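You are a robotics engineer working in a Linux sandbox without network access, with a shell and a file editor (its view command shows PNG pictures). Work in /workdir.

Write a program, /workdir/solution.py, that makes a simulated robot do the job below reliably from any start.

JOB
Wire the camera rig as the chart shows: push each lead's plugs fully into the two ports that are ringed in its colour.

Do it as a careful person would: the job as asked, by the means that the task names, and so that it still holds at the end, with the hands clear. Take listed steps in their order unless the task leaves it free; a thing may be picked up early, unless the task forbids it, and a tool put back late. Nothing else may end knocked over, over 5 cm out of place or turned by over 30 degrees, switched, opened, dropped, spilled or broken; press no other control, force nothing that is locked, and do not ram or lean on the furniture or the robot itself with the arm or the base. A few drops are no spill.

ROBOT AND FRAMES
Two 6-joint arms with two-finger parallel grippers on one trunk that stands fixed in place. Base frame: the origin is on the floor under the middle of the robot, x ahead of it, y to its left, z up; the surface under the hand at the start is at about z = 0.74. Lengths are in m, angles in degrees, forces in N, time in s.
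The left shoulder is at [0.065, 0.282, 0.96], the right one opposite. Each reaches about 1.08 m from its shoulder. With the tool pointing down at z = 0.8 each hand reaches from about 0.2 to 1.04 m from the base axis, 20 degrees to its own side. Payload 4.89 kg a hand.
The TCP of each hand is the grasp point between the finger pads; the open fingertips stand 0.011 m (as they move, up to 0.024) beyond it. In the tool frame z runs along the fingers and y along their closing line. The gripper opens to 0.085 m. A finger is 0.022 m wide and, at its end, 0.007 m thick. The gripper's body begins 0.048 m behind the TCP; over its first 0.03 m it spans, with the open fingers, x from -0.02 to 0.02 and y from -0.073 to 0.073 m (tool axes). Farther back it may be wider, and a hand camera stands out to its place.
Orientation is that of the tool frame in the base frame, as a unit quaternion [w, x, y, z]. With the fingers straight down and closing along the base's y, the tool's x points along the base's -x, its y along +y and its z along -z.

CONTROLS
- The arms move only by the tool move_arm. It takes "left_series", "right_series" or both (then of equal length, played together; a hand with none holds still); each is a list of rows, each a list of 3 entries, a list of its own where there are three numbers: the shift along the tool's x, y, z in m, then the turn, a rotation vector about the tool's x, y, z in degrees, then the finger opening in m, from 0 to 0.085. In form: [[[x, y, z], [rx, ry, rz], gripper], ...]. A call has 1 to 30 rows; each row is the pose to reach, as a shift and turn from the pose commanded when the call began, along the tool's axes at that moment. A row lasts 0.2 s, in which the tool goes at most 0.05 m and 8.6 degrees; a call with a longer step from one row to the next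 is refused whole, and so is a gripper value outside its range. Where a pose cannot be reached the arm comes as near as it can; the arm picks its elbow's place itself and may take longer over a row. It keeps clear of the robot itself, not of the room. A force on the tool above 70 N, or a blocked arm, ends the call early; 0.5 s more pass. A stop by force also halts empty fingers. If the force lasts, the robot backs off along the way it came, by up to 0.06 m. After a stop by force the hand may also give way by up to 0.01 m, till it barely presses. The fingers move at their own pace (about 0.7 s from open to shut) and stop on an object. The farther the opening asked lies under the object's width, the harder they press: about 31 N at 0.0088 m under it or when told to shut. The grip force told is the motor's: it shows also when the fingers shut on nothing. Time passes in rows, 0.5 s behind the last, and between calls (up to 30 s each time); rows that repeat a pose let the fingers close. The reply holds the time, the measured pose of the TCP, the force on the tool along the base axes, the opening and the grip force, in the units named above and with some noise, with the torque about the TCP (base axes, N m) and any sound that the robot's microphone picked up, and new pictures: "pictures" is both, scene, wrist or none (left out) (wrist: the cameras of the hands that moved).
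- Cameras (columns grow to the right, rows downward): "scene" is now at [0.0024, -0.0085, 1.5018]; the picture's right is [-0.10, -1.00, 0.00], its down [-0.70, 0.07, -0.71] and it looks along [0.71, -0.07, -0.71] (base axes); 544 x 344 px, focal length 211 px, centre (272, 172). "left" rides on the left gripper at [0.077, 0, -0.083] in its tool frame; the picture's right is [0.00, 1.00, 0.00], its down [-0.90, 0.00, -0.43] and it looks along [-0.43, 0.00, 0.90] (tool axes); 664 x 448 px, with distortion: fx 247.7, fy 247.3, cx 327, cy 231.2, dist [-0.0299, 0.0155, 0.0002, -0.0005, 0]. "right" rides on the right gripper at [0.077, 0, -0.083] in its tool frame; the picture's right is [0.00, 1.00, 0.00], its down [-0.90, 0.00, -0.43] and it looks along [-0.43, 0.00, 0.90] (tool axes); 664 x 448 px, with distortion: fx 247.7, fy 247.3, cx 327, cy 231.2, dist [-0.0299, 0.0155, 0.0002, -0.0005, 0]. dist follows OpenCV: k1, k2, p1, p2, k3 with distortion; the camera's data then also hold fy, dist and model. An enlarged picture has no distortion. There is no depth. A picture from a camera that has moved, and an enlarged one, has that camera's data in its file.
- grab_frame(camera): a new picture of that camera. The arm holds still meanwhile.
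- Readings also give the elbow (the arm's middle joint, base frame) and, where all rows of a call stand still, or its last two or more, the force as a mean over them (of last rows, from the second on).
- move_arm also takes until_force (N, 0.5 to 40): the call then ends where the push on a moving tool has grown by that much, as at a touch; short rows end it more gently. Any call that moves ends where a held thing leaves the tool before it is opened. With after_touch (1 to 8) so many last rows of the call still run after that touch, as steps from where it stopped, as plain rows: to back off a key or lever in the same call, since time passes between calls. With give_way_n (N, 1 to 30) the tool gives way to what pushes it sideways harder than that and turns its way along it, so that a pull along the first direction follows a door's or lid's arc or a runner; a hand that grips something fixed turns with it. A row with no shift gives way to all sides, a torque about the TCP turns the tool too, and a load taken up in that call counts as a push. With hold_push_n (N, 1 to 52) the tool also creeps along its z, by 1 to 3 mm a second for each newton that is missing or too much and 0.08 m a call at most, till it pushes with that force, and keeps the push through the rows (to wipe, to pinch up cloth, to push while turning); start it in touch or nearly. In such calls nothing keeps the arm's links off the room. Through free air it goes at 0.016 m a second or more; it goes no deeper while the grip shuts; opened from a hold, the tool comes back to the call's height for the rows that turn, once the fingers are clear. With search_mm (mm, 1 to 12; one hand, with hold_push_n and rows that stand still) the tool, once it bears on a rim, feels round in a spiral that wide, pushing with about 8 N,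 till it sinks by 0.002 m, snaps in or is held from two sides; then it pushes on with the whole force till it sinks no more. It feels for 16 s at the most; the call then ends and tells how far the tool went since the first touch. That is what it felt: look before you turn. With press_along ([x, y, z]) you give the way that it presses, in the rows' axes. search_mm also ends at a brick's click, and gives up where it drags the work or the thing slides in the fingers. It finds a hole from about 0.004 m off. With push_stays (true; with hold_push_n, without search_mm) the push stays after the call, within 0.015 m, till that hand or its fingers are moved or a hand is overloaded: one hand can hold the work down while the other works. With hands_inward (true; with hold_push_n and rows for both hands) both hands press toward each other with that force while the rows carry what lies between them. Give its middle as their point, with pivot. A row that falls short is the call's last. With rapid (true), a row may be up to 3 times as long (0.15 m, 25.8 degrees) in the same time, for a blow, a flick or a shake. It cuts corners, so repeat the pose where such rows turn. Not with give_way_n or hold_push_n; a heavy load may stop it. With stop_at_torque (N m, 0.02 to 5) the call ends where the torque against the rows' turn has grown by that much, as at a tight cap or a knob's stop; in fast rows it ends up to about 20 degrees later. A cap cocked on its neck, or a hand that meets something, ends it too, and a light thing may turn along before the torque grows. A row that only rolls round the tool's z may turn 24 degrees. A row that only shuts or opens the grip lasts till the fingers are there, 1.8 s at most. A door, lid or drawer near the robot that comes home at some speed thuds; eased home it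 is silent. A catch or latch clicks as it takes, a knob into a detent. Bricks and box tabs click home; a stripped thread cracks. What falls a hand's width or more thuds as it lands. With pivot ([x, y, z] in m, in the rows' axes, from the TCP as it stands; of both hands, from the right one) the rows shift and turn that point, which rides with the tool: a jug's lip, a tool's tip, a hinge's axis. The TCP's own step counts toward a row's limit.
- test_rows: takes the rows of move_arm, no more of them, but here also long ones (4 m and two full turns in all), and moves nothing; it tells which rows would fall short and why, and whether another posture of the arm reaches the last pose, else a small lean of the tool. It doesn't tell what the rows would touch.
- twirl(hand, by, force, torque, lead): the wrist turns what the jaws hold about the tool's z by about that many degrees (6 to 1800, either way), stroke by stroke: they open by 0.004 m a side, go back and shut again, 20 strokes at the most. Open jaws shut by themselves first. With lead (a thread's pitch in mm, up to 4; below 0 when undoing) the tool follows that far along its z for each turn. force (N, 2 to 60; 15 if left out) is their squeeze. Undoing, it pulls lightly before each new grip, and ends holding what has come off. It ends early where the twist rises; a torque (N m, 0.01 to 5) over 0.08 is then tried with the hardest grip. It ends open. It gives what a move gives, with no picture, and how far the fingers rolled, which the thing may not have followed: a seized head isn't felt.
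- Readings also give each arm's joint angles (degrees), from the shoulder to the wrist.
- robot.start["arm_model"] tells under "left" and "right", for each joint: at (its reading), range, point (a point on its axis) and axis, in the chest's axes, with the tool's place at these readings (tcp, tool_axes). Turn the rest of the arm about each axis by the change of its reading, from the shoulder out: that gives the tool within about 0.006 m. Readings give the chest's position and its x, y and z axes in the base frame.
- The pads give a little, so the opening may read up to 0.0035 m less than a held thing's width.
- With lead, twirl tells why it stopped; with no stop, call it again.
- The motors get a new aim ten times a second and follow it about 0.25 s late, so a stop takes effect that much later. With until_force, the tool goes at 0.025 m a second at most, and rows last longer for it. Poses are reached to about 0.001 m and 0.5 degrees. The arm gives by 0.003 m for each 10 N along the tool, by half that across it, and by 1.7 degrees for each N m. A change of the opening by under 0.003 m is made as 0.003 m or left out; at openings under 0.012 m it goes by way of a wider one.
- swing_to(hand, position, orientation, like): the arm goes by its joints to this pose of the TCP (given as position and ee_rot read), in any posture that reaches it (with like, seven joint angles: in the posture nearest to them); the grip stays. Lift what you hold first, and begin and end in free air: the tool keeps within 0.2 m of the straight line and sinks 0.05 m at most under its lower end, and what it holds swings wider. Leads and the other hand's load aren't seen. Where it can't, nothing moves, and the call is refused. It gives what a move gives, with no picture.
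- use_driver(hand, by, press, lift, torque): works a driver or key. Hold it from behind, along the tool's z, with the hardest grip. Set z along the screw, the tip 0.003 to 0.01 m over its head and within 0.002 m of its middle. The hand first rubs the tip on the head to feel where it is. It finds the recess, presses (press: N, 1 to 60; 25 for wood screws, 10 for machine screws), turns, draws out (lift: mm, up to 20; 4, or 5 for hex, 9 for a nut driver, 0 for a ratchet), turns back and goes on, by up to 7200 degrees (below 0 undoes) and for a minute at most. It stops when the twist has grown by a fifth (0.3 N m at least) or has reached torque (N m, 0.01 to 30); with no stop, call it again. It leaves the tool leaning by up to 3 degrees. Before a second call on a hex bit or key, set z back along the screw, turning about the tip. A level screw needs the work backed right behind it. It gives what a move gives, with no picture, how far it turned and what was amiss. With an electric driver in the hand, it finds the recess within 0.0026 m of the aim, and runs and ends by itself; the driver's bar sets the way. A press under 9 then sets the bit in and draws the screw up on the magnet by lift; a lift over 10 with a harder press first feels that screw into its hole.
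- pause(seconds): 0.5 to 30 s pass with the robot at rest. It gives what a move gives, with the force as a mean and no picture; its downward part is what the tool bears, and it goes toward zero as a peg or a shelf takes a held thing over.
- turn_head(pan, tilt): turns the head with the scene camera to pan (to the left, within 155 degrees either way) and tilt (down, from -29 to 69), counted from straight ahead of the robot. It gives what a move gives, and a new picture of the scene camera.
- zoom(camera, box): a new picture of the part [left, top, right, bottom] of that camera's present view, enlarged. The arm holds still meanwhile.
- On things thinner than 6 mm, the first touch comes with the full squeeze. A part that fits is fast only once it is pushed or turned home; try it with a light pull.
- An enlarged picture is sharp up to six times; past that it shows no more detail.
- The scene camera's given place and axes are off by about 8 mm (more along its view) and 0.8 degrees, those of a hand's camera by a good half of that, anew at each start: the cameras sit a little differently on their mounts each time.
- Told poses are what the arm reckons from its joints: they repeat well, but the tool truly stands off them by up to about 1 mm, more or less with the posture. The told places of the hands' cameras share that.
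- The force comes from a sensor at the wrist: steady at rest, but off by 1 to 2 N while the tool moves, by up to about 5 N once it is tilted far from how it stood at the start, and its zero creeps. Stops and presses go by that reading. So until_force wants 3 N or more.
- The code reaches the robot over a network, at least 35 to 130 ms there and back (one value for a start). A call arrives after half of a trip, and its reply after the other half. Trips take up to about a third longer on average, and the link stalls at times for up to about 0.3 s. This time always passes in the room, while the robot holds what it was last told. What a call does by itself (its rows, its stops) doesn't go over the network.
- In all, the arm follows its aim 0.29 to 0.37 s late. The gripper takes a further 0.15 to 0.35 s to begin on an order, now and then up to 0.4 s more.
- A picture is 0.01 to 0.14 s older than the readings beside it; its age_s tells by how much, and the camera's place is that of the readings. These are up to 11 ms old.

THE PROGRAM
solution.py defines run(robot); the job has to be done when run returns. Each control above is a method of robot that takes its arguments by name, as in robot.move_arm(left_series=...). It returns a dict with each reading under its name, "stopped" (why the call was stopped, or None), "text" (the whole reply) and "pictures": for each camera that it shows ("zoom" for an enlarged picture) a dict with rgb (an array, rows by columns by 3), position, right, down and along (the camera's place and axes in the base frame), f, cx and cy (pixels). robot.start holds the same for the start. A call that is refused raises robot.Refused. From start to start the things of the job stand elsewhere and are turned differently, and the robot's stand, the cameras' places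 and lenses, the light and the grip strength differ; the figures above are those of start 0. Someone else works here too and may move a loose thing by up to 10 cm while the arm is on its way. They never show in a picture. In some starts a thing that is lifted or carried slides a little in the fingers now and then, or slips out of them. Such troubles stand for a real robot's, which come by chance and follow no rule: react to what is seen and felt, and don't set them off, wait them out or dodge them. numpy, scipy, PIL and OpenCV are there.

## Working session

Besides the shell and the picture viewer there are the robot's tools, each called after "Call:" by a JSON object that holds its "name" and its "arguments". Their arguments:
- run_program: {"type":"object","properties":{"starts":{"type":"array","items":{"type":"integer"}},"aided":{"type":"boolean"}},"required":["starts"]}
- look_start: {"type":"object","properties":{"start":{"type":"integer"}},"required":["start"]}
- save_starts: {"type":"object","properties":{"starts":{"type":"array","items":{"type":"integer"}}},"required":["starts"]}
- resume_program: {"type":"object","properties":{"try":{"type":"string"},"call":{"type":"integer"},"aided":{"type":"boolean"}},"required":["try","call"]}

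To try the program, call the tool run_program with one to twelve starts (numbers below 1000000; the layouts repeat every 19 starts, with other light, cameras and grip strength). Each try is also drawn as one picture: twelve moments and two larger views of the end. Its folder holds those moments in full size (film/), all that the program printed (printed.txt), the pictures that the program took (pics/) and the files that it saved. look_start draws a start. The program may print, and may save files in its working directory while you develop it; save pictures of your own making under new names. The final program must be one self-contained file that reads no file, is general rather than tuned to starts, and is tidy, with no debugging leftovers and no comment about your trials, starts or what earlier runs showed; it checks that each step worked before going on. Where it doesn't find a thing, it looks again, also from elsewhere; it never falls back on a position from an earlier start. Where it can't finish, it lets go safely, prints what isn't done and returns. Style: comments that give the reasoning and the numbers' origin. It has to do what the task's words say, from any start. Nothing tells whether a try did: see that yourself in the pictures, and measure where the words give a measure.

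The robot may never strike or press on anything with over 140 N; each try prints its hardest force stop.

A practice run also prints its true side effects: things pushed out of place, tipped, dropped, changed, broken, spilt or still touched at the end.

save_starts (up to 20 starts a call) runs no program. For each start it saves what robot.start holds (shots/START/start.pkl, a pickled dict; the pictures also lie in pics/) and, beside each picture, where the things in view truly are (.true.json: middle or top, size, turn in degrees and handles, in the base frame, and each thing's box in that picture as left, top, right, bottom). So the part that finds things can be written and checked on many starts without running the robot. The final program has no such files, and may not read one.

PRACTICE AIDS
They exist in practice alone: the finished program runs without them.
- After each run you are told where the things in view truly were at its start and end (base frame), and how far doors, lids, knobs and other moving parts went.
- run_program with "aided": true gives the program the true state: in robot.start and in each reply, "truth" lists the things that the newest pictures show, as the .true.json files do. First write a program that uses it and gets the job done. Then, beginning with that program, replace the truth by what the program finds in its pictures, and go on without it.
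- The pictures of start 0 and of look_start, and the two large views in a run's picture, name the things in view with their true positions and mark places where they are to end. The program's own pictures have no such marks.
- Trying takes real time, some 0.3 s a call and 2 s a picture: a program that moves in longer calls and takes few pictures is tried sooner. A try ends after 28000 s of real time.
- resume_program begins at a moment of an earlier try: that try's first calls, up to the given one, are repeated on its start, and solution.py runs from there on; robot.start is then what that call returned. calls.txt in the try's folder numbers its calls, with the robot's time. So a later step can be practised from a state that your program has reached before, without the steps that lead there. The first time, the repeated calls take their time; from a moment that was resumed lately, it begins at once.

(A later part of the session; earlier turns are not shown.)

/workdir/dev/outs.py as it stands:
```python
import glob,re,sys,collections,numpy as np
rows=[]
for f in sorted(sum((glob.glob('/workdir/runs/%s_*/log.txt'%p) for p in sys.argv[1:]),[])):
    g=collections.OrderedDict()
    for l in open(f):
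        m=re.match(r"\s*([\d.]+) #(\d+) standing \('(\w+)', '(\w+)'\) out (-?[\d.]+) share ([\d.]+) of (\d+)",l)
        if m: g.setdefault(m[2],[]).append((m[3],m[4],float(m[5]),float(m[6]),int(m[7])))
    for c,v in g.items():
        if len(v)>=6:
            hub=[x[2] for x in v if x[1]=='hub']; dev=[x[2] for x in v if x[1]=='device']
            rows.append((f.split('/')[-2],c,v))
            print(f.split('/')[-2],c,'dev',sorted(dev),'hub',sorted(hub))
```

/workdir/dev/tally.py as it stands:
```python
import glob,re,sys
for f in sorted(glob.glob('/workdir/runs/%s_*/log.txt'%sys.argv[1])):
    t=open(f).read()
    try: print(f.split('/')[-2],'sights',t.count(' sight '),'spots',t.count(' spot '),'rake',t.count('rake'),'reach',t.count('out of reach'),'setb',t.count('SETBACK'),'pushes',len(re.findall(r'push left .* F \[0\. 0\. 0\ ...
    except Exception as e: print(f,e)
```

Call:
{"name": "run_program", "arguments": {"starts": [2108,2109,2110,2111,2112,2113,2114,2115,2116,2117,2118,2119]}}

```text
start 2108: the program ran to its end; ended at 744 s after 479 calls; force stops 0; side effects: none; picture: runs/063_start2108/film.png
truly, at the start (base frame, m): blue lead middle [0.827, 0.458, 0.746]; blue plug middle [0.71, 0.477, 0.75], turned -90.0 degrees; blue plug middle [0.71, 0.437, 0.75], turned -90.0 degrees; yellow lead middle [0.828, 0.376, 0.746]; yellow plug middle [0.708, 0.395, 0.75], turned -90.0 degrees; yellow plug middle [0.708, 0.355, 0.75], turned -90.0 degrees; purple lead middle [0.829, 0.294, 0.746]; purple plug middle [0.711, 0.313, 0.75], turned -90.0 degrees; purple plug middle [0.711, 0.273, 0.75], turned -90.0 degrees; red lead middle [0.811, -0.185, 0.746]; red plug middle [0.693, -0.168, 0.75], turned -89.0 degrees; red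 plug middle [0.694, -0.208, 0.75], turned -89.0 degrees; orange lead middle [0.813, -0.267, 0.746]; orange plug middle [0.693, -0.25, 0.75], turned -89.0 degrees; orange plug middle [0.694, -0.29, 0.75], turned -89.0 degrees; green lead middle [0.815, -0.349, 0.746]
truly, at the end (base frame, m): blue lead middle [0.839, 0.177, 0.894]; blue plug middle [0.776, 0.168, 0.795], turned 93.0 degrees; blue plug middle [0.889, 0.198, 0.807], turned -87.0 degrees; yellow lead middle [0.812, 0.156, 0.861]; yellow plug middle [0.779, 0.08, 0.792], turned -148.0 degrees; yellow plug middle [0.891, 0.154, 0.804], turned -87.0 degrees; purple lead middle [0.841, 0.102, 0.866]; purple plug middle [0.782, -0.008, 0.794], turned -161.0 degrees; purple plug middle [0.893, 0.094, 0.812], turned -86.0 degrees; red lead middle [0.879, -0.058, 0.808]; red plug middle [0.895, 0.03, 0.8], turned -91.0 degrees; red plug middle [0.784, -0.051, 0.794], turned -43.0 degrees; orange lead middle [0.862, -0.051, 0.826]; orange plug middle [0.897, -0.03, 0.804], turned -91.0 degrees; orange plug middle [0.781, 0.036, 0.792], turned -26.0 degrees; green lead middle [0.852, 0.012, 0.811]
ALL HOME

start 2109: the program ran to its end; ended at 705 s after 451 calls; force stops 0; side effects: none; picture: runs/063_start2109/film.png
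truly, at the start (base frame, m): blue lead middle [0.781, 0.366, 0.746]; blue plug middle [0.665, 0.392, 0.75], turned -93.0 degrees; blue plug middle [0.663, 0.352, 0.75], turned -93.0 degrees; yellow lead middle [0.777, 0.284, 0.746]; yellow plug middle [0.658, 0.311, 0.75], turned -93.0 degrees; yellow plug middle [0.656, 0.271, 0.75], turned -93.0 degrees; purple lead middle [0.772, 0.202, 0.746]; purple plug middle [0.656, 0.229, 0.75], turned -93.0 degrees; purple plug middle [0.654, 0.189, 0.75], turned -93.0 degrees; red lead middle [0.755, -0.292, 0.746]; red plug middle [0.637, -0.277, 0.75], turned -88.0 degrees; red plug middle [0.639, -0.317, 0.75], turned -88.0 degrees; orange lead middle [0.759, -0.374, 0.746]; orange plug middle [0.638, -0.359, 0.75], turned -88.0 degrees; orange plug middle [0.64, -0.399, 0.75], turned -88.0 degrees; green lead middle [0.762, -0.456, 0.746]
truly, at the end (base frame, m): blue lead middle [0.815, 0.073, 0.897]; blue plug middle [0.754, 0.069, 0.795], turned 90.0 degrees; blue plug middle [0.869, 0.092, 0.807], turned -90.0 degrees; yellow lead middle [0.79, 0.053, 0.865]; yellow plug middle [0.752, -0.019, 0.792], turned -164.0 degrees; yellow plug middle [0.868, 0.048, 0.804], turned -88.0 degrees; purple lead middle [0.812, -0.002, 0.868]; purple plug middle [0.75, -0.107, 0.794], turned -165.0 degrees; purple plug middle [0.866, -0.012, 0.812], turned -90.0 degrees; red lead middle [0.852, -0.162, 0.854]; red plug middle [0.865, -0.076, 0.8], turned -92.0 degrees; red plug middle [0.749, -0.151, 0.794], turned -33.0 degrees; orange lead middle [0.813, -0.153, 0.82]; orange plug middle [0.863, -0.136, 0.804], turned -96.0 degrees; orange plug middle [0.751, -0.063, 0.792], turned -14.0 degrees; green lead middle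 [0.82, -0.095, 0.814]
ALL HOME

start 2110: the program ran to its end; ended at 655 s after 441 calls; force stops 0; side effects: none; picture: runs/063_start2110/film.png
truly, at the start (base frame, m): blue lead middle [0.717, 0.361, 0.746]; blue plug middle [0.6, 0.382, 0.75], turned -91.0 degrees; blue plug middle [0.599, 0.342, 0.75], turned -91.0 degrees; yellow lead middle [0.716, 0.279, 0.746]; yellow plug middle [0.596, 0.3, 0.75], turned -91.0 degrees; yellow plug middle [0.596, 0.26, 0.75], turned -91.0 degrees; purple lead middle [0.715, 0.197, 0.746]; purple plug middle [0.598, 0.218, 0.75], turned -91.0 degrees; purple plug middle [0.597, 0.178, 0.75], turned -91.0 degrees; red lead middle [0.712, -0.289, 0.746]; red plug middle [0.594, -0.271, 0.75], turned -89.0 degrees; red plug middle [0.595, -0.311, 0.75], turned -89.0 degrees; orange lead middle [0.714, -0.371, 0.746]; orange plug middle [0.593, -0.353, 0.75], turned -89.0 degrees; orange plug middle [0.594, -0.393, 0.75], turned -89.0 degrees; green lead middle [0.715, -0.453, 0.746]
truly, at the end (base frame, m): blue lead middle [0.739, 0.081, 0.892]; blue plug middle [0.675, 0.072, 0.795], turned 89.0 degrees; blue plug middle [0.79, 0.094, 0.807], turned -91.0 degrees; yellow lead middle [0.713, 0.058, 0.86]; yellow plug middle [0.671, -0.016, 0.792], turned -156.0 degrees; yellow plug middle [0.788, 0.05, 0.804], turned -90.0 degrees; purple lead middle [0.735, 0.003, 0.865]; purple plug middle [0.667, -0.103, 0.795], turned -167.0 degrees; purple plug middle [0.786, -0.01, 0.812], turned -89.0 degrees; red lead middle [0.769, -0.157, 0.863]; red plug middle [0.783, -0.074, 0.8], turned -91.0 degrees; red plug middle [0.667, -0.148, 0.794], turned -18.0 degrees; orange lead middle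 [0.711, -0.16, 0.833]; orange plug middle [0.781, -0.134, 0.804], turned -94.0 degrees; orange plug middle [0.67, -0.06, 0.792], turned -32.0 degrees; green lead middle [0.699, -0.096, 0.825]
ALL HOME

start 2111: the program ran to its end; ended at 770 s after 468 calls; force stops 0; side effects: none; picture: runs/063_start2111/film.png
truly, at the start (base frame, m): blue lead middle [0.81, 0.463, 0.746]; blue plug middle [0.692, 0.475, 0.75], turned -86.0 degrees; blue plug middle [0.694, 0.435, 0.75], turned -86.0 degrees; yellow lead middle [0.816, 0.381, 0.746]; yellow plug middle [0.695, 0.393, 0.75], turned -86.0 degrees; yellow plug middle [0.698, 0.353, 0.75], turned -86.0 degrees; purple lead middle [0.822, 0.3, 0.746]; purple plug middle [0.703, 0.311, 0.75], turned -86.0 degrees; purple plug middle [0.706, 0.271, 0.75], turned -86.0 degrees; red lead middle [0.823, -0.2, 0.746]; red plug middle [0.705, -0.18, 0.75], turned -90.0 degrees; red plug middle [0.705, -0.22, 0.75], turned -90.0 degrees; orange lead middle [0.823, -0.282, 0.746]; orange plug middle [0.703, -0.262, 0.75], turned -90.0 degrees; orange plug middle [0.703, -0.302, 0.75], turned -90.0 degrees; green lead middle [0.822, -0.364, 0.746]
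truly, at the end (base frame, m): blue lead middle [0.81, 0.145, 0.9]; blue plug middle [0.747, 0.156, 0.795], turned -92.0 degrees; blue plug middle [0.861, 0.179, 0.807], turned -90.0 degrees; yellow lead middle [0.795, 0.128, 0.864]; yellow plug middle [0.744, 0.069, 0.792], turned -160.0 degrees; yellow plug middle [0.86, 0.135, 0.804], turned -90.0 degrees; purple lead middle [0.804, 0.084, 0.869]; purple plug middle [0.742, -0.019, 0.794], turned -164.0 degrees; purple plug middle [0.858, 0.075, 0.812], turned -90.0 degrees; red lead middle [0.844, -0.072, 0.86]; red plug middle [0.857, 0.011, 0.8], turned -90.0 degrees; red plug middle [0.741, -0.063, 0.794], turned -20.0 degrees; orange lead middle [0.802, -0.072, 0.828]; orange plug middle [0.855, -0.049, 0.804], turned -92.0 degrees; orange plug middle [0.743, 0.024, 0.792], turned -32.0 degrees; green lead middle [0.775, -0.02, 0.818]
ALL HOME

start 2112: the program ran to its end; ended at 702 s after 443 calls; force stops 0; side effects: none; picture: runs/063_start2112/film.png
truly, at the start (base frame, m): blue lead middle [0.808, 0.427, 0.746]; blue plug middle [0.691, 0.449, 0.75], turned -91.0 degrees; blue plug middle [0.691, 0.409, 0.75], turned -91.0 degrees; yellow lead middle [0.807, 0.345, 0.746]; yellow plug middle [0.688, 0.367, 0.75], turned -91.0 degrees; yellow plug middle [0.687, 0.327, 0.75], turned -91.0 degrees; purple lead middle [0.806, 0.263, 0.746]; purple plug middle [0.689, 0.285, 0.75], turned -91.0 degrees; purple plug middle [0.688, 0.245, 0.75], turned -91.0 degrees; red lead middle [0.802, -0.252, 0.746]; red plug middle [0.686, -0.224, 0.75], turned -94.0 degrees; red plug middle [0.684, -0.264, 0.75], turned -94.0 degrees; orange lead middle [0.797, -0.333, 0.746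]; orange plug middle [0.679, -0.306, 0.75], turned -94.0 degrees; orange plug middle [0.676, -0.346, 0.75], turned -94.0 degrees; green lead middle [0.791, -0.416, 0.746]
truly, at the end (base frame, m): blue lead middle [0.825, 0.121, 0.89]; blue plug middle [0.754, 0.111, 0.795], turned 92.0 degrees; blue plug middle [0.868, 0.138, 0.807], turned -88.0 degrees; yellow lead middle [0.792, 0.099, 0.86]; yellow plug middle [0.755, 0.023, 0.792], turned -162.0 degrees; yellow plug middle [0.868, 0.094, 0.804], turned -85.0 degrees; purple lead middle [0.82, 0.043, 0.863]; purple plug middle [0.756, -0.065, 0.794], turned -159.0 degrees; purple plug middle [0.869, 0.034, 0.812], turned -88.0 degrees; red lead middle [0.858, -0.116, 0.857]; red plug middle [0.869, -0.03, 0.8], turned -94.0 degrees; red plug middle [0.756, -0.109, 0.794], turned -24.0 degrees; orange lead middle [0.809, -0.115, 0.826]; orange plug middle [0.87, -0.09, 0.804], turned -97.0 degrees; orange plug middle [0.755, -0.021, 0.792], turned -32.0 degrees; green lead middle [0.787, -0.062, 0.818]
ALL HOME

start 2113: the program ran to its end; ended at 681 s after 447 calls; force stops 0; side effects: none; picture: runs/063_start2113/film.png
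truly, at the start (base frame, m): blue lead middle [0.714, 0.364, 0.746]; blue plug middle [0.598, 0.391, 0.75], turned -93.0 degrees; blue plug middle [0.596, 0.351, 0.75], turned -93.0 degrees; yellow lead middle [0.709, 0.282, 0.746]; yellow plug middle [0.591, 0.309, 0.75], turned -93.0 degrees; yellow plug middle [0.589, 0.269, 0.75], turned -93.0 degrees; purple lead middle [0.705, 0.2, 0.746]; purple plug middle [0.588, 0.227, 0.75], turned -93.0 degrees; purple plug middle [0.586, 0.187, 0.75], turned -93.0 degrees; red lead middle [0.702, -0.302, 0.746]; red plug middle [0.585, -0.281, 0.75], turned -90.0 degrees; red plug middle [0.585, -0.321, 0.75], turned -90.0 degrees; orange lead middle [0.702, -0.384, 0.746]; orange plug middle [0.582, -0.363, 0.75], turned -90.0 degrees; orange plug middle [0.582, -0.403, 0.75], turned -90.0 degrees; green lead middle [0.701, -0.466, 0.746]
truly, at the end (base frame, m): blue lead middle [0.727, 0.034, 0.898]; blue plug middle [0.66, 0.05, 0.795], turned -90.0 degrees; blue plug middle [0.773, 0.079, 0.807], turned -86.0 degrees; yellow lead middle [0.72, 0.054, 0.831]; yellow plug middle [0.663, -0.038, 0.792], turned -155.0 degrees; yellow plug middle [0.775, 0.036, 0.804], turned -87.0 degrees; purple lead middle [0.719, -0.022, 0.872]; purple plug middle [0.666, -0.126, 0.794], turned -159.0 degrees; purple plug middle [0.777, -0.024, 0.812], turned -87.0 degrees; red lead middle [0.771, -0.173, 0.856]; red plug middle [0.779, -0.088, 0.8], turned -89.0 degrees; red plug middle [0.668, -0.17, 0.794], turned -17.0 degrees; orange lead middle [0.733, -0.169, 0.82]; orange plug middle [0.781, -0.148, 0.804], turned -91.0 degrees; orange plug middle [0.665, -0.082, 0.792], turned -22.0 degrees; green lead middle [0.737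, -0.109, 0.812]
ALL HOME

start 2114: the program ran to its end; ended at 703 s after 455 calls; force stops 0; side effects: none; picture: runs/063_start2114/film.png
truly, at the start (base frame, m): blue lead middle [0.759, 0.471, 0.746]; blue plug middle [0.64, 0.483, 0.75], turned -86.0 degrees; blue plug middle [0.643, 0.443, 0.75], turned -86.0 degrees; yellow lead middle [0.765, 0.39, 0.746]; yellow plug middle [0.644, 0.401, 0.75], turned -86.0 degrees; yellow plug middle [0.647, 0.361, 0.75], turned -86.0 degrees; purple lead middle [0.772, 0.308, 0.746]; purple plug middle [0.653, 0.319, 0.75], turned -86.0 degrees; purple plug middle [0.656, 0.279, 0.75], turned -86.0 degrees; red lead middle [0.782, -0.194, 0.746]; red plug middle [0.665, -0.17, 0.75], turned -92.0 degrees; red plug middle [0.663, -0.21, 0.75], turned -92.0 degrees; orange lead middle [0.778, -0.276, 0.746]; orange plug middle [0.659, -0.252, 0.75], turned -92.0 degrees; orange plug middle [0.658, -0.292, 0.75], turned -92.0 degrees; green lead middle [0.775, -0.359, 0.746]
truly, at the end (base frame, m): blue lead middle [0.765, 0.174, 0.892]; blue plug middle [0.703, 0.165, 0.795], turned 91.0 degrees; blue plug middle [0.817, 0.191, 0.807], turned -88.0 degrees; yellow lead middle [0.738, 0.149, 0.859]; yellow plug middle [0.703, 0.077, 0.792], turned -165.0 degrees; yellow plug middle [0.817, 0.147, 0.804], turned -85.0 degrees; purple lead middle [0.766, 0.097, 0.865]; purple plug middle [0.703, -0.011, 0.794], turned -159.0 degrees; purple plug middle [0.817, 0.087, 0.812], turned -86.0 degrees; red lead middle [0.806, -0.062, 0.856]; red plug middle [0.817, 0.023, 0.8], turned -92.0 degrees; red plug middle [0.703, -0.055, 0.794], turned -19.0 degrees; orange lead middle [0.763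, -0.06, 0.823]; orange plug middle [0.817, -0.037, 0.804], turned -94.0 degrees; orange plug middle [0.703, 0.033, 0.792], turned -29.0 degrees; green lead middle [0.746, -0.015, 0.818]
ALL HOME

start 2115: the program ran to its end; ended at 672 s after 434 calls; force stops 0; side effects: none; picture: runs/063_start2115/film.png
truly, at the start (base frame, m): blue lead middle [0.677, 0.501, 0.746]; blue plug middle [0.56, 0.523, 0.75], turned -91.0 degrees; blue plug middle [0.559, 0.483, 0.75], turned -91.0 degrees; yellow lead middle [0.676, 0.42, 0.746]; yellow plug middle [0.556, 0.441, 0.75], turned -91.0 degrees; yellow plug middle [0.556, 0.401, 0.75], turned -91.0 degrees; purple lead middle [0.675, 0.338, 0.746]; purple plug middle [0.558, 0.359, 0.75], turned -91.0 degrees; purple plug middle [0.557, 0.319, 0.75], turned -91.0 degrees; red lead middle [0.652, -0.145, 0.746]; red plug middle [0.534, -0.124, 0.75], turned -91.0 degrees; red plug middle [0.534, -0.164, 0.75], turned -91.0 degrees; orange lead middle [0.651, -0.227, 0.746]; orange plug middle [0.531, -0.206, 0.75], turned -91.0 degrees; orange plug middle [0.53, -0.246, 0.75], turned -91.0 degrees; green lead middle [0.649, -0.31, 0.746]
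truly, at the end (base frame, m): blue lead middle [0.676, 0.255, 0.86]; blue plug middle [0.6, 0.21, 0.795], turned -92.0 degrees; blue plug middle [0.714, 0.234, 0.807], turned -90.0 degrees; yellow lead middle [0.667, 0.213, 0.844]; yellow plug middle [0.599, 0.122, 0.792], turned -158.0 degrees; yellow plug middle [0.714, 0.191, 0.804], turned -88.0 degrees; purple lead middle [0.668, 0.148, 0.847]; purple plug middle [0.597, 0.035, 0.794], turned -167.0 degrees; purple plug middle [0.713, 0.131, 0.812], turned -89.0 degrees; red lead middle [0.699, -0.018, 0.858]; red plug middle [0.712, 0.067, 0.8], turned -91.0 degrees; red plug middle [0.597, -0.01, 0.794], turned -19.0 degrees; orange lead middle [0.653, -0.017, 0.823]; orange plug middle [0.711, 0.007, 0.804], turned -95.0 degrees; orange plug middle [0.598, 0.078, 0.792], turned -34.0 degrees; green lead middle [0.637, 0.05, 0.827]
ALL HOME

start 2116: the program ran to its end; ended at 727 s after 464 calls; force stops 0; side effects: none; picture: runs/063_start2116/film.png
truly, at the start (base frame, m): blue lead middle [0.756, 0.375, 0.746]; blue plug middle [0.639, 0.395, 0.75], turned -90.0 degrees; blue plug middle [0.639, 0.355, 0.75], turned -90.0 degrees; yellow lead middle [0.757, 0.293, 0.746]; yellow plug middle [0.637, 0.313, 0.75], turned -90.0 degrees; yellow plug middle [0.637, 0.273, 0.75], turned -90.0 degrees; purple lead middle [0.757, 0.211, 0.746]; purple plug middle [0.639, 0.231, 0.75], turned -90.0 degrees; purple plug middle [0.639, 0.191, 0.75], turned -90.0 degrees; red lead middle [0.763, -0.288, 0.746]; red plug middle [0.644, -0.273, 0.75], turned -88.0 degrees; red plug middle [0.646, -0.313, 0.75], turned -88.0 degrees; orange lead middle [0.766, -0.37, 0.746]; orange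 plug middle [0.646, -0.355, 0.75], turned -88.0 degrees; orange plug middle [0.647, -0.395, 0.75], turned -88.0 degrees; green lead middle [0.77, -0.452, 0.746]
truly, at the end (base frame, m): blue lead middle [0.75, 0.049, 0.895]; blue plug middle [0.683, 0.065, 0.795], turned -92.0 degrees; blue plug middle [0.798, 0.087, 0.807], turned -90.0 degrees; yellow lead middle [0.744, 0.064, 0.833]; yellow plug middle [0.68, -0.023, 0.792], turned -163.0 degrees; yellow plug middle [0.796, 0.043, 0.804], turned -88.0 degrees; purple lead middle [0.739, -0.011, 0.87]; purple plug middle [0.676, -0.111, 0.794], turned -162.0 degrees; purple plug middle [0.794, -0.017, 0.812], turned -92.0 degrees; red lead middle [0.778, -0.164, 0.86]; red plug middle [0.792, -0.081, 0.8], turned -94.0 degrees; red plug middle [0.675, -0.155, 0.795], turned -18.0 degrees; orange lead middle [0.735, -0.164, 0.827]; orange plug middle [0.789, -0.141, 0.804], turned -93.0 degrees; orange plug middle [0.678, -0.067, 0.792], turned -37.0 degrees; green lead middle [0.719, -0.117, 0.818]
ALL HOME

start 2117: the program ran to its end; ended at 751 s after 480 calls; force stops 0; side effects: none; picture: runs/063_start2117/film.png
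truly, at the start (base frame, m): blue lead middle [0.792, 0.47, 0.746]; blue plug middle [0.674, 0.485, 0.75], turned -87.0 degrees; blue plug middle [0.676, 0.445, 0.75], turned -87.0 degrees; yellow lead middle [0.796, 0.389, 0.746]; yellow plug middle [0.675, 0.403, 0.75], turned -87.0 degrees; yellow plug middle [0.677, 0.363, 0.75], turned -87.0 degrees; purple lead middle [0.8, 0.307, 0.746]; purple plug middle [0.681, 0.321, 0.75], turned -87.0 degrees; purple plug middle [0.683, 0.281, 0.75], turned -87.0 degrees; red lead middle [0.812, -0.184, 0.746]; red plug middle [0.694, -0.171, 0.75], turned -87.0 degrees; red plug middle [0.696, -0.211, 0.75], turned -87.0 degrees; orange lead middle [0.817, -0.266, 0.746]; orange plug middle [0.696, -0.253, 0.75], turned -87.0 degrees; orange plug middle [0.699, -0.293, 0.75], turned -87.0 degrees; green lead middle [0.822, -0.348, 0.746]
truly, at the end (base frame, m): blue lead middle [0.854, 0.182, 0.891]; blue plug middle [0.786, 0.172, 0.795], turned 92.0 degrees; blue plug middle [0.9, 0.199, 0.807], turned -88.0 degrees; yellow lead middle [0.822, 0.164, 0.859]; yellow plug middle [0.786, 0.084, 0.792], turned -154.0 degrees; yellow plug middle [0.9, 0.155, 0.804], turned -86.0 degrees; purple lead middle [0.85, 0.105, 0.864]; purple plug middle [0.787, -0.004, 0.794], turned -157.0 degrees; purple plug middle [0.9, 0.095, 0.812], turned -88.0 degrees; red lead middle [0.881, -0.056, 0.808]; red plug middle [0.901, 0.031, 0.8], turned -90.0 degrees; red plug middle [0.787, -0.048, 0.794], turned -34.0 degrees; orange lead middle [0.865, -0.048, 0.825]; orange plug middle [0.901, -0.029, 0.804], turned -90.0 degrees; orange plug middle [0.787, 0.04, 0.792], turned -22.0 degrees; green lead middle [0.857, 0.014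, 0.811]
ALL HOME

start 2118: the program ran to its end; ended at 849 s after 531 calls; force stops 0; side effects: none; picture: runs/063_start2118/film.png
truly, at the start (base frame, m): blue lead middle [0.812, 0.432, 0.746]; blue plug middle [0.694, 0.446, 0.75], turned -87.0 degrees; blue plug middle [0.696, 0.406, 0.75], turned -87.0 degrees; yellow lead middle [0.817, 0.351, 0.746]; yellow plug middle [0.696, 0.364, 0.75], turned -87.0 degrees; yellow plug middle [0.698, 0.324, 0.75], turned -87.0 degrees; purple lead middle [0.821, 0.269, 0.746]; purple plug middle [0.702, 0.282, 0.75], turned -87.0 degrees; purple plug middle [0.705, 0.242, 0.75], turned -87.0 degrees; red lead middle [0.812, -0.257, 0.746]; red plug middle [0.694, -0.236, 0.75], turned -90.0 degrees; red plug middle [0.694, -0.276, 0.75], turned -91.0 degrees; orange lead middle [0.811, -0.339, 0.746]; orange plug middle [0.692, -0.318, 0.75], turned -90.0 degrees; orange plug middle [0.691, -0.358, 0.75], turned -91.0 degrees; green lead middle [0.81, -0.421, 0.746]
truly, at the end (base frame, m): blue lead middle [0.858, 0.12, 0.893]; blue plug middle [0.791, 0.111, 0.795], turned 89.0 degrees; blue plug middle [0.906, 0.132, 0.807], turned -90.0 degrees; yellow lead middle [0.826, 0.097, 0.863]; yellow plug middle [0.788, 0.023, 0.792], turned -163.0 degrees; yellow plug middle [0.905, 0.088, 0.804], turned -90.0 degrees; purple lead middle [0.851, 0.041, 0.867]; purple plug middle [0.785, -0.065, 0.794], turned -149.0 degrees; purple plug middle [0.902, 0.028, 0.812], turned -92.0 degrees; red lead middle [0.886, -0.121, 0.852]; red plug middle [0.9, -0.036, 0.8], turned -92.0 degrees; red plug middle [0.783, -0.109, 0.794], turned -25.0 degrees; orange lead middle [0.848, -0.115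, 0.818]; orange plug middle [0.898, -0.096, 0.804], turned -93.0 degrees; orange plug middle [0.787, -0.022, 0.792], turned -39.0 degrees; green lead middle [0.825, -0.05, 0.859]
the device's green plug: the plug slipped from the fingers
the hub's red plug: the fingers met something over the plug
ALL HOME

start 2119: the program ran to its end; ended at 734 s after 466 calls; force stops 0; side effects: none; picture: runs/063_start2119/film.png
truly, at the start (base frame, m): blue lead middle [0.7, 0.382, 0.746]; blue plug middle [0.583, 0.4, 0.75], turned -89.0 degrees; blue plug middle [0.583, 0.36, 0.75], turned -89.0 degrees; yellow lead middle [0.702, 0.3, 0.746]; yellow plug middle [0.582, 0.318, 0.75], turned -89.0 degrees; yellow plug middle [0.582, 0.278, 0.75], turned -89.0 degrees; purple lead middle [0.704, 0.218, 0.746]; purple plug middle [0.585, 0.236, 0.75], turned -89.0 degrees; purple plug middle [0.586, 0.196, 0.75], turned -89.0 degrees; red lead middle [0.717, -0.293, 0.746]; red plug middle [0.599, -0.273, 0.75], turned -90.0 degrees; red plug middle [0.599, -0.313, 0.75], turned -90.0 degrees; orange lead middle [0.717, -0.375, 0.746]; orange plug middle [0.597, -0.355, 0.75], turned -90.0 degrees; orange plug middle [0.597, -0.395, 0.75], turned -90.0 degrees; green lead middle [0.717, -0.457, 0.746]
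truly, at the end (base frame, m): blue lead middle [0.772, 0.097, 0.806]; blue plug middle [0.691, 0.048, 0.795], turned 91.0 degrees; blue plug middle [0.805, 0.072, 0.807], turned -89.0 degrees; yellow lead middle [0.745, 0.053, 0.846]; yellow plug middle [0.69, -0.04, 0.792], turned -167.0 degrees; yellow plug middle [0.805, 0.028, 0.804], turned -87.0 degrees; purple lead middle [0.733, -0.029, 0.862]; purple plug middle [0.688, -0.128, 0.794], turned -162.0 degrees; purple plug middle [0.804, -0.032, 0.812], turned -90.0 degrees; red lead middle [0.79, -0.181, 0.854]; red plug middle [0.803, -0.096, 0.8], turned -92.0 degrees; red plug middle [0.687, -0.172, 0.794], turned -21.0 degrees; orange lead middle [0.751, -0.175, 0.819]; orange plug middle [0.802, -0.156, 0.804], turned -93.0 degrees; orange plug middle [0.689, -0.084, 0.792], turned -25.0 degrees; green lead middle [0.759, -0.115, 0.812]
the hub's purple plug: the fingers met something over the plug
ALL HOME
```

```bash
cd /workdir; python3 dev/tally.py 063; python3 dev/outs.py 063 | grep -v "hub \[\]"; grep "SETBACK" runs/063_*/log.txt | cut -c1-200
```

```text
063_start2108 sights 12 spots 4 rake 0 reach 0 setb 0 pushes 12 max out 0.2 min share 0.79 rig moves 2.0
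063_start2109 sights 12 spots 2 rake 0 reach 0 setb 0 pushes 12 max out 0.4 min share 0.88 rig moves 2.0
063_start2110 sights 13 spots 1 rake 0 reach 0 setb 0 pushes 12 max out 0.6 min share 0.5 rig moves 2.0
063_start2111 sights 12 spots 3 rake 0 reach 0 setb 0 pushes 12 max out 0.4 min share 0.81 rig moves 3.1
063_start2112 sights 13 spots 1 rake 0 reach 0 setb 0 pushes 12 max out 0.2 min share 0.74 rig moves 2.0
063_start2113 sights 16 spots 1 rake 0 reach 0 setb 0 pushes 12 max out 0.4 min share 0.67 rig moves 1.0
063_start2114 sights 13 spots 2 rake 0 reach 0 setb 0 pushes 12 max out 0.4 min share 0.77 rig moves 1.0
063_start2115 sights 13 spots 1 rake 0 reach 0 setb 0 pushes 12 max out 0.2 min share 0.77 rig moves 1.0
063_start2116 sights 12 spots 3 rake 0 reach 0 setb 0 pushes 12 max out 0.4 min share 0.79 rig moves 1.0
063_start2117 sights 12 spots 4 rake 0 reach 0 setb 0 pushes 12 max out 0.6 min share 0.9 rig moves 4.0
063_start2118 sights 13 spots 5 rake 0 reach 0 setb 2 pushes 12 max out 0.7 min share 0.7 rig moves 2.0
063_start2119 sights 12 spots 2 rake 0 reach 0 setb 1 pushes 12 max out 0.5 min share 0.87 rig moves 2.0
063_start2108 478 dev [-0.5, -0.5, -0.4, -0.2, 0.1, 0.1] hub [-0.3, -0.2, -0.1, 0.0, 0.0, 0.2]
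063_start2109 450 dev [-0.1, -0.1, -0.1, 0.1, 0.1, 0.4] hub [-0.5, -0.2, -0.2, -0.1, -0.1, -0.0]
063_start2110 440 dev [-0.4, -0.3, 0.0, 0.2, 0.3, 0.5] hub [-0.3, -0.2, -0.2, 0.1, 0.1, 0.6]
063_start2111 467 dev [-0.5, -0.3, -0.3, 0.2, 0.3, 0.4] hub [-0.1, -0.1, -0.0, 0.1, 0.1, 0.2]
063_start2112 442 dev [-0.7, -0.5, -0.3, 0.1, 0.2, 0.2] hub [-0.5, -0.0, 0.0, 0.0, 0.1, 0.2]
063_start2113 446 dev [-0.4, -0.3, -0.1, 0.0, 0.2, 0.4] hub [-0.4, -0.1, -0.1, -0.1, 0.2, 0.2]
063_start2114 454 dev [-0.3, -0.3, -0.3, 0.0, 0.1, 0.3] hub [-0.3, -0.0, -0.0, 0.2, 0.2, 0.4]
063_start2115 433 dev [-0.8, -0.3, -0.1, 0.1, 0.2, 0.2] hub [-0.5, -0.2, -0.2, -0.1, -0.1, -0.0]
063_start2116 463 dev [-0.5, -0.4, -0.3, -0.1, 0.1, 0.4] hub [-0.2, -0.1, -0.0, 0.1, 0.2, 0.4]
063_start2117 479 dev [-0.3, -0.2, -0.2, 0.0, 0.0, 0.6] hub [-0.5, -0.5, -0.4, -0.4, -0.2, -0.1]
063_start2118 530 dev [-0.1, -0.1, -0.0, 0.1, 0.3, 0.7] hub [-0.4, -0.3, -0.1, -0.1, 0.0, -0.0]
063_start2119 465 dev [-0.2, -0.1, -0.1, 0.0, 0.2, 0.3] hub [-0.4, -0.1, 0.1, 0.2, 0.2, 0.5]
runs/063_start2118/log.txt: 275.6 #183 SETBACK the device's green plug the plug slipped from the fingers 
runs/063_start2118/log.txt: 743.4 #469 SETBACK the hub's red plug the fingers met something over the plug 
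runs/063_start2119/log.txt: 566.6 #368 SETBACK the hub's purple plug the fingers met something over the plug 
```

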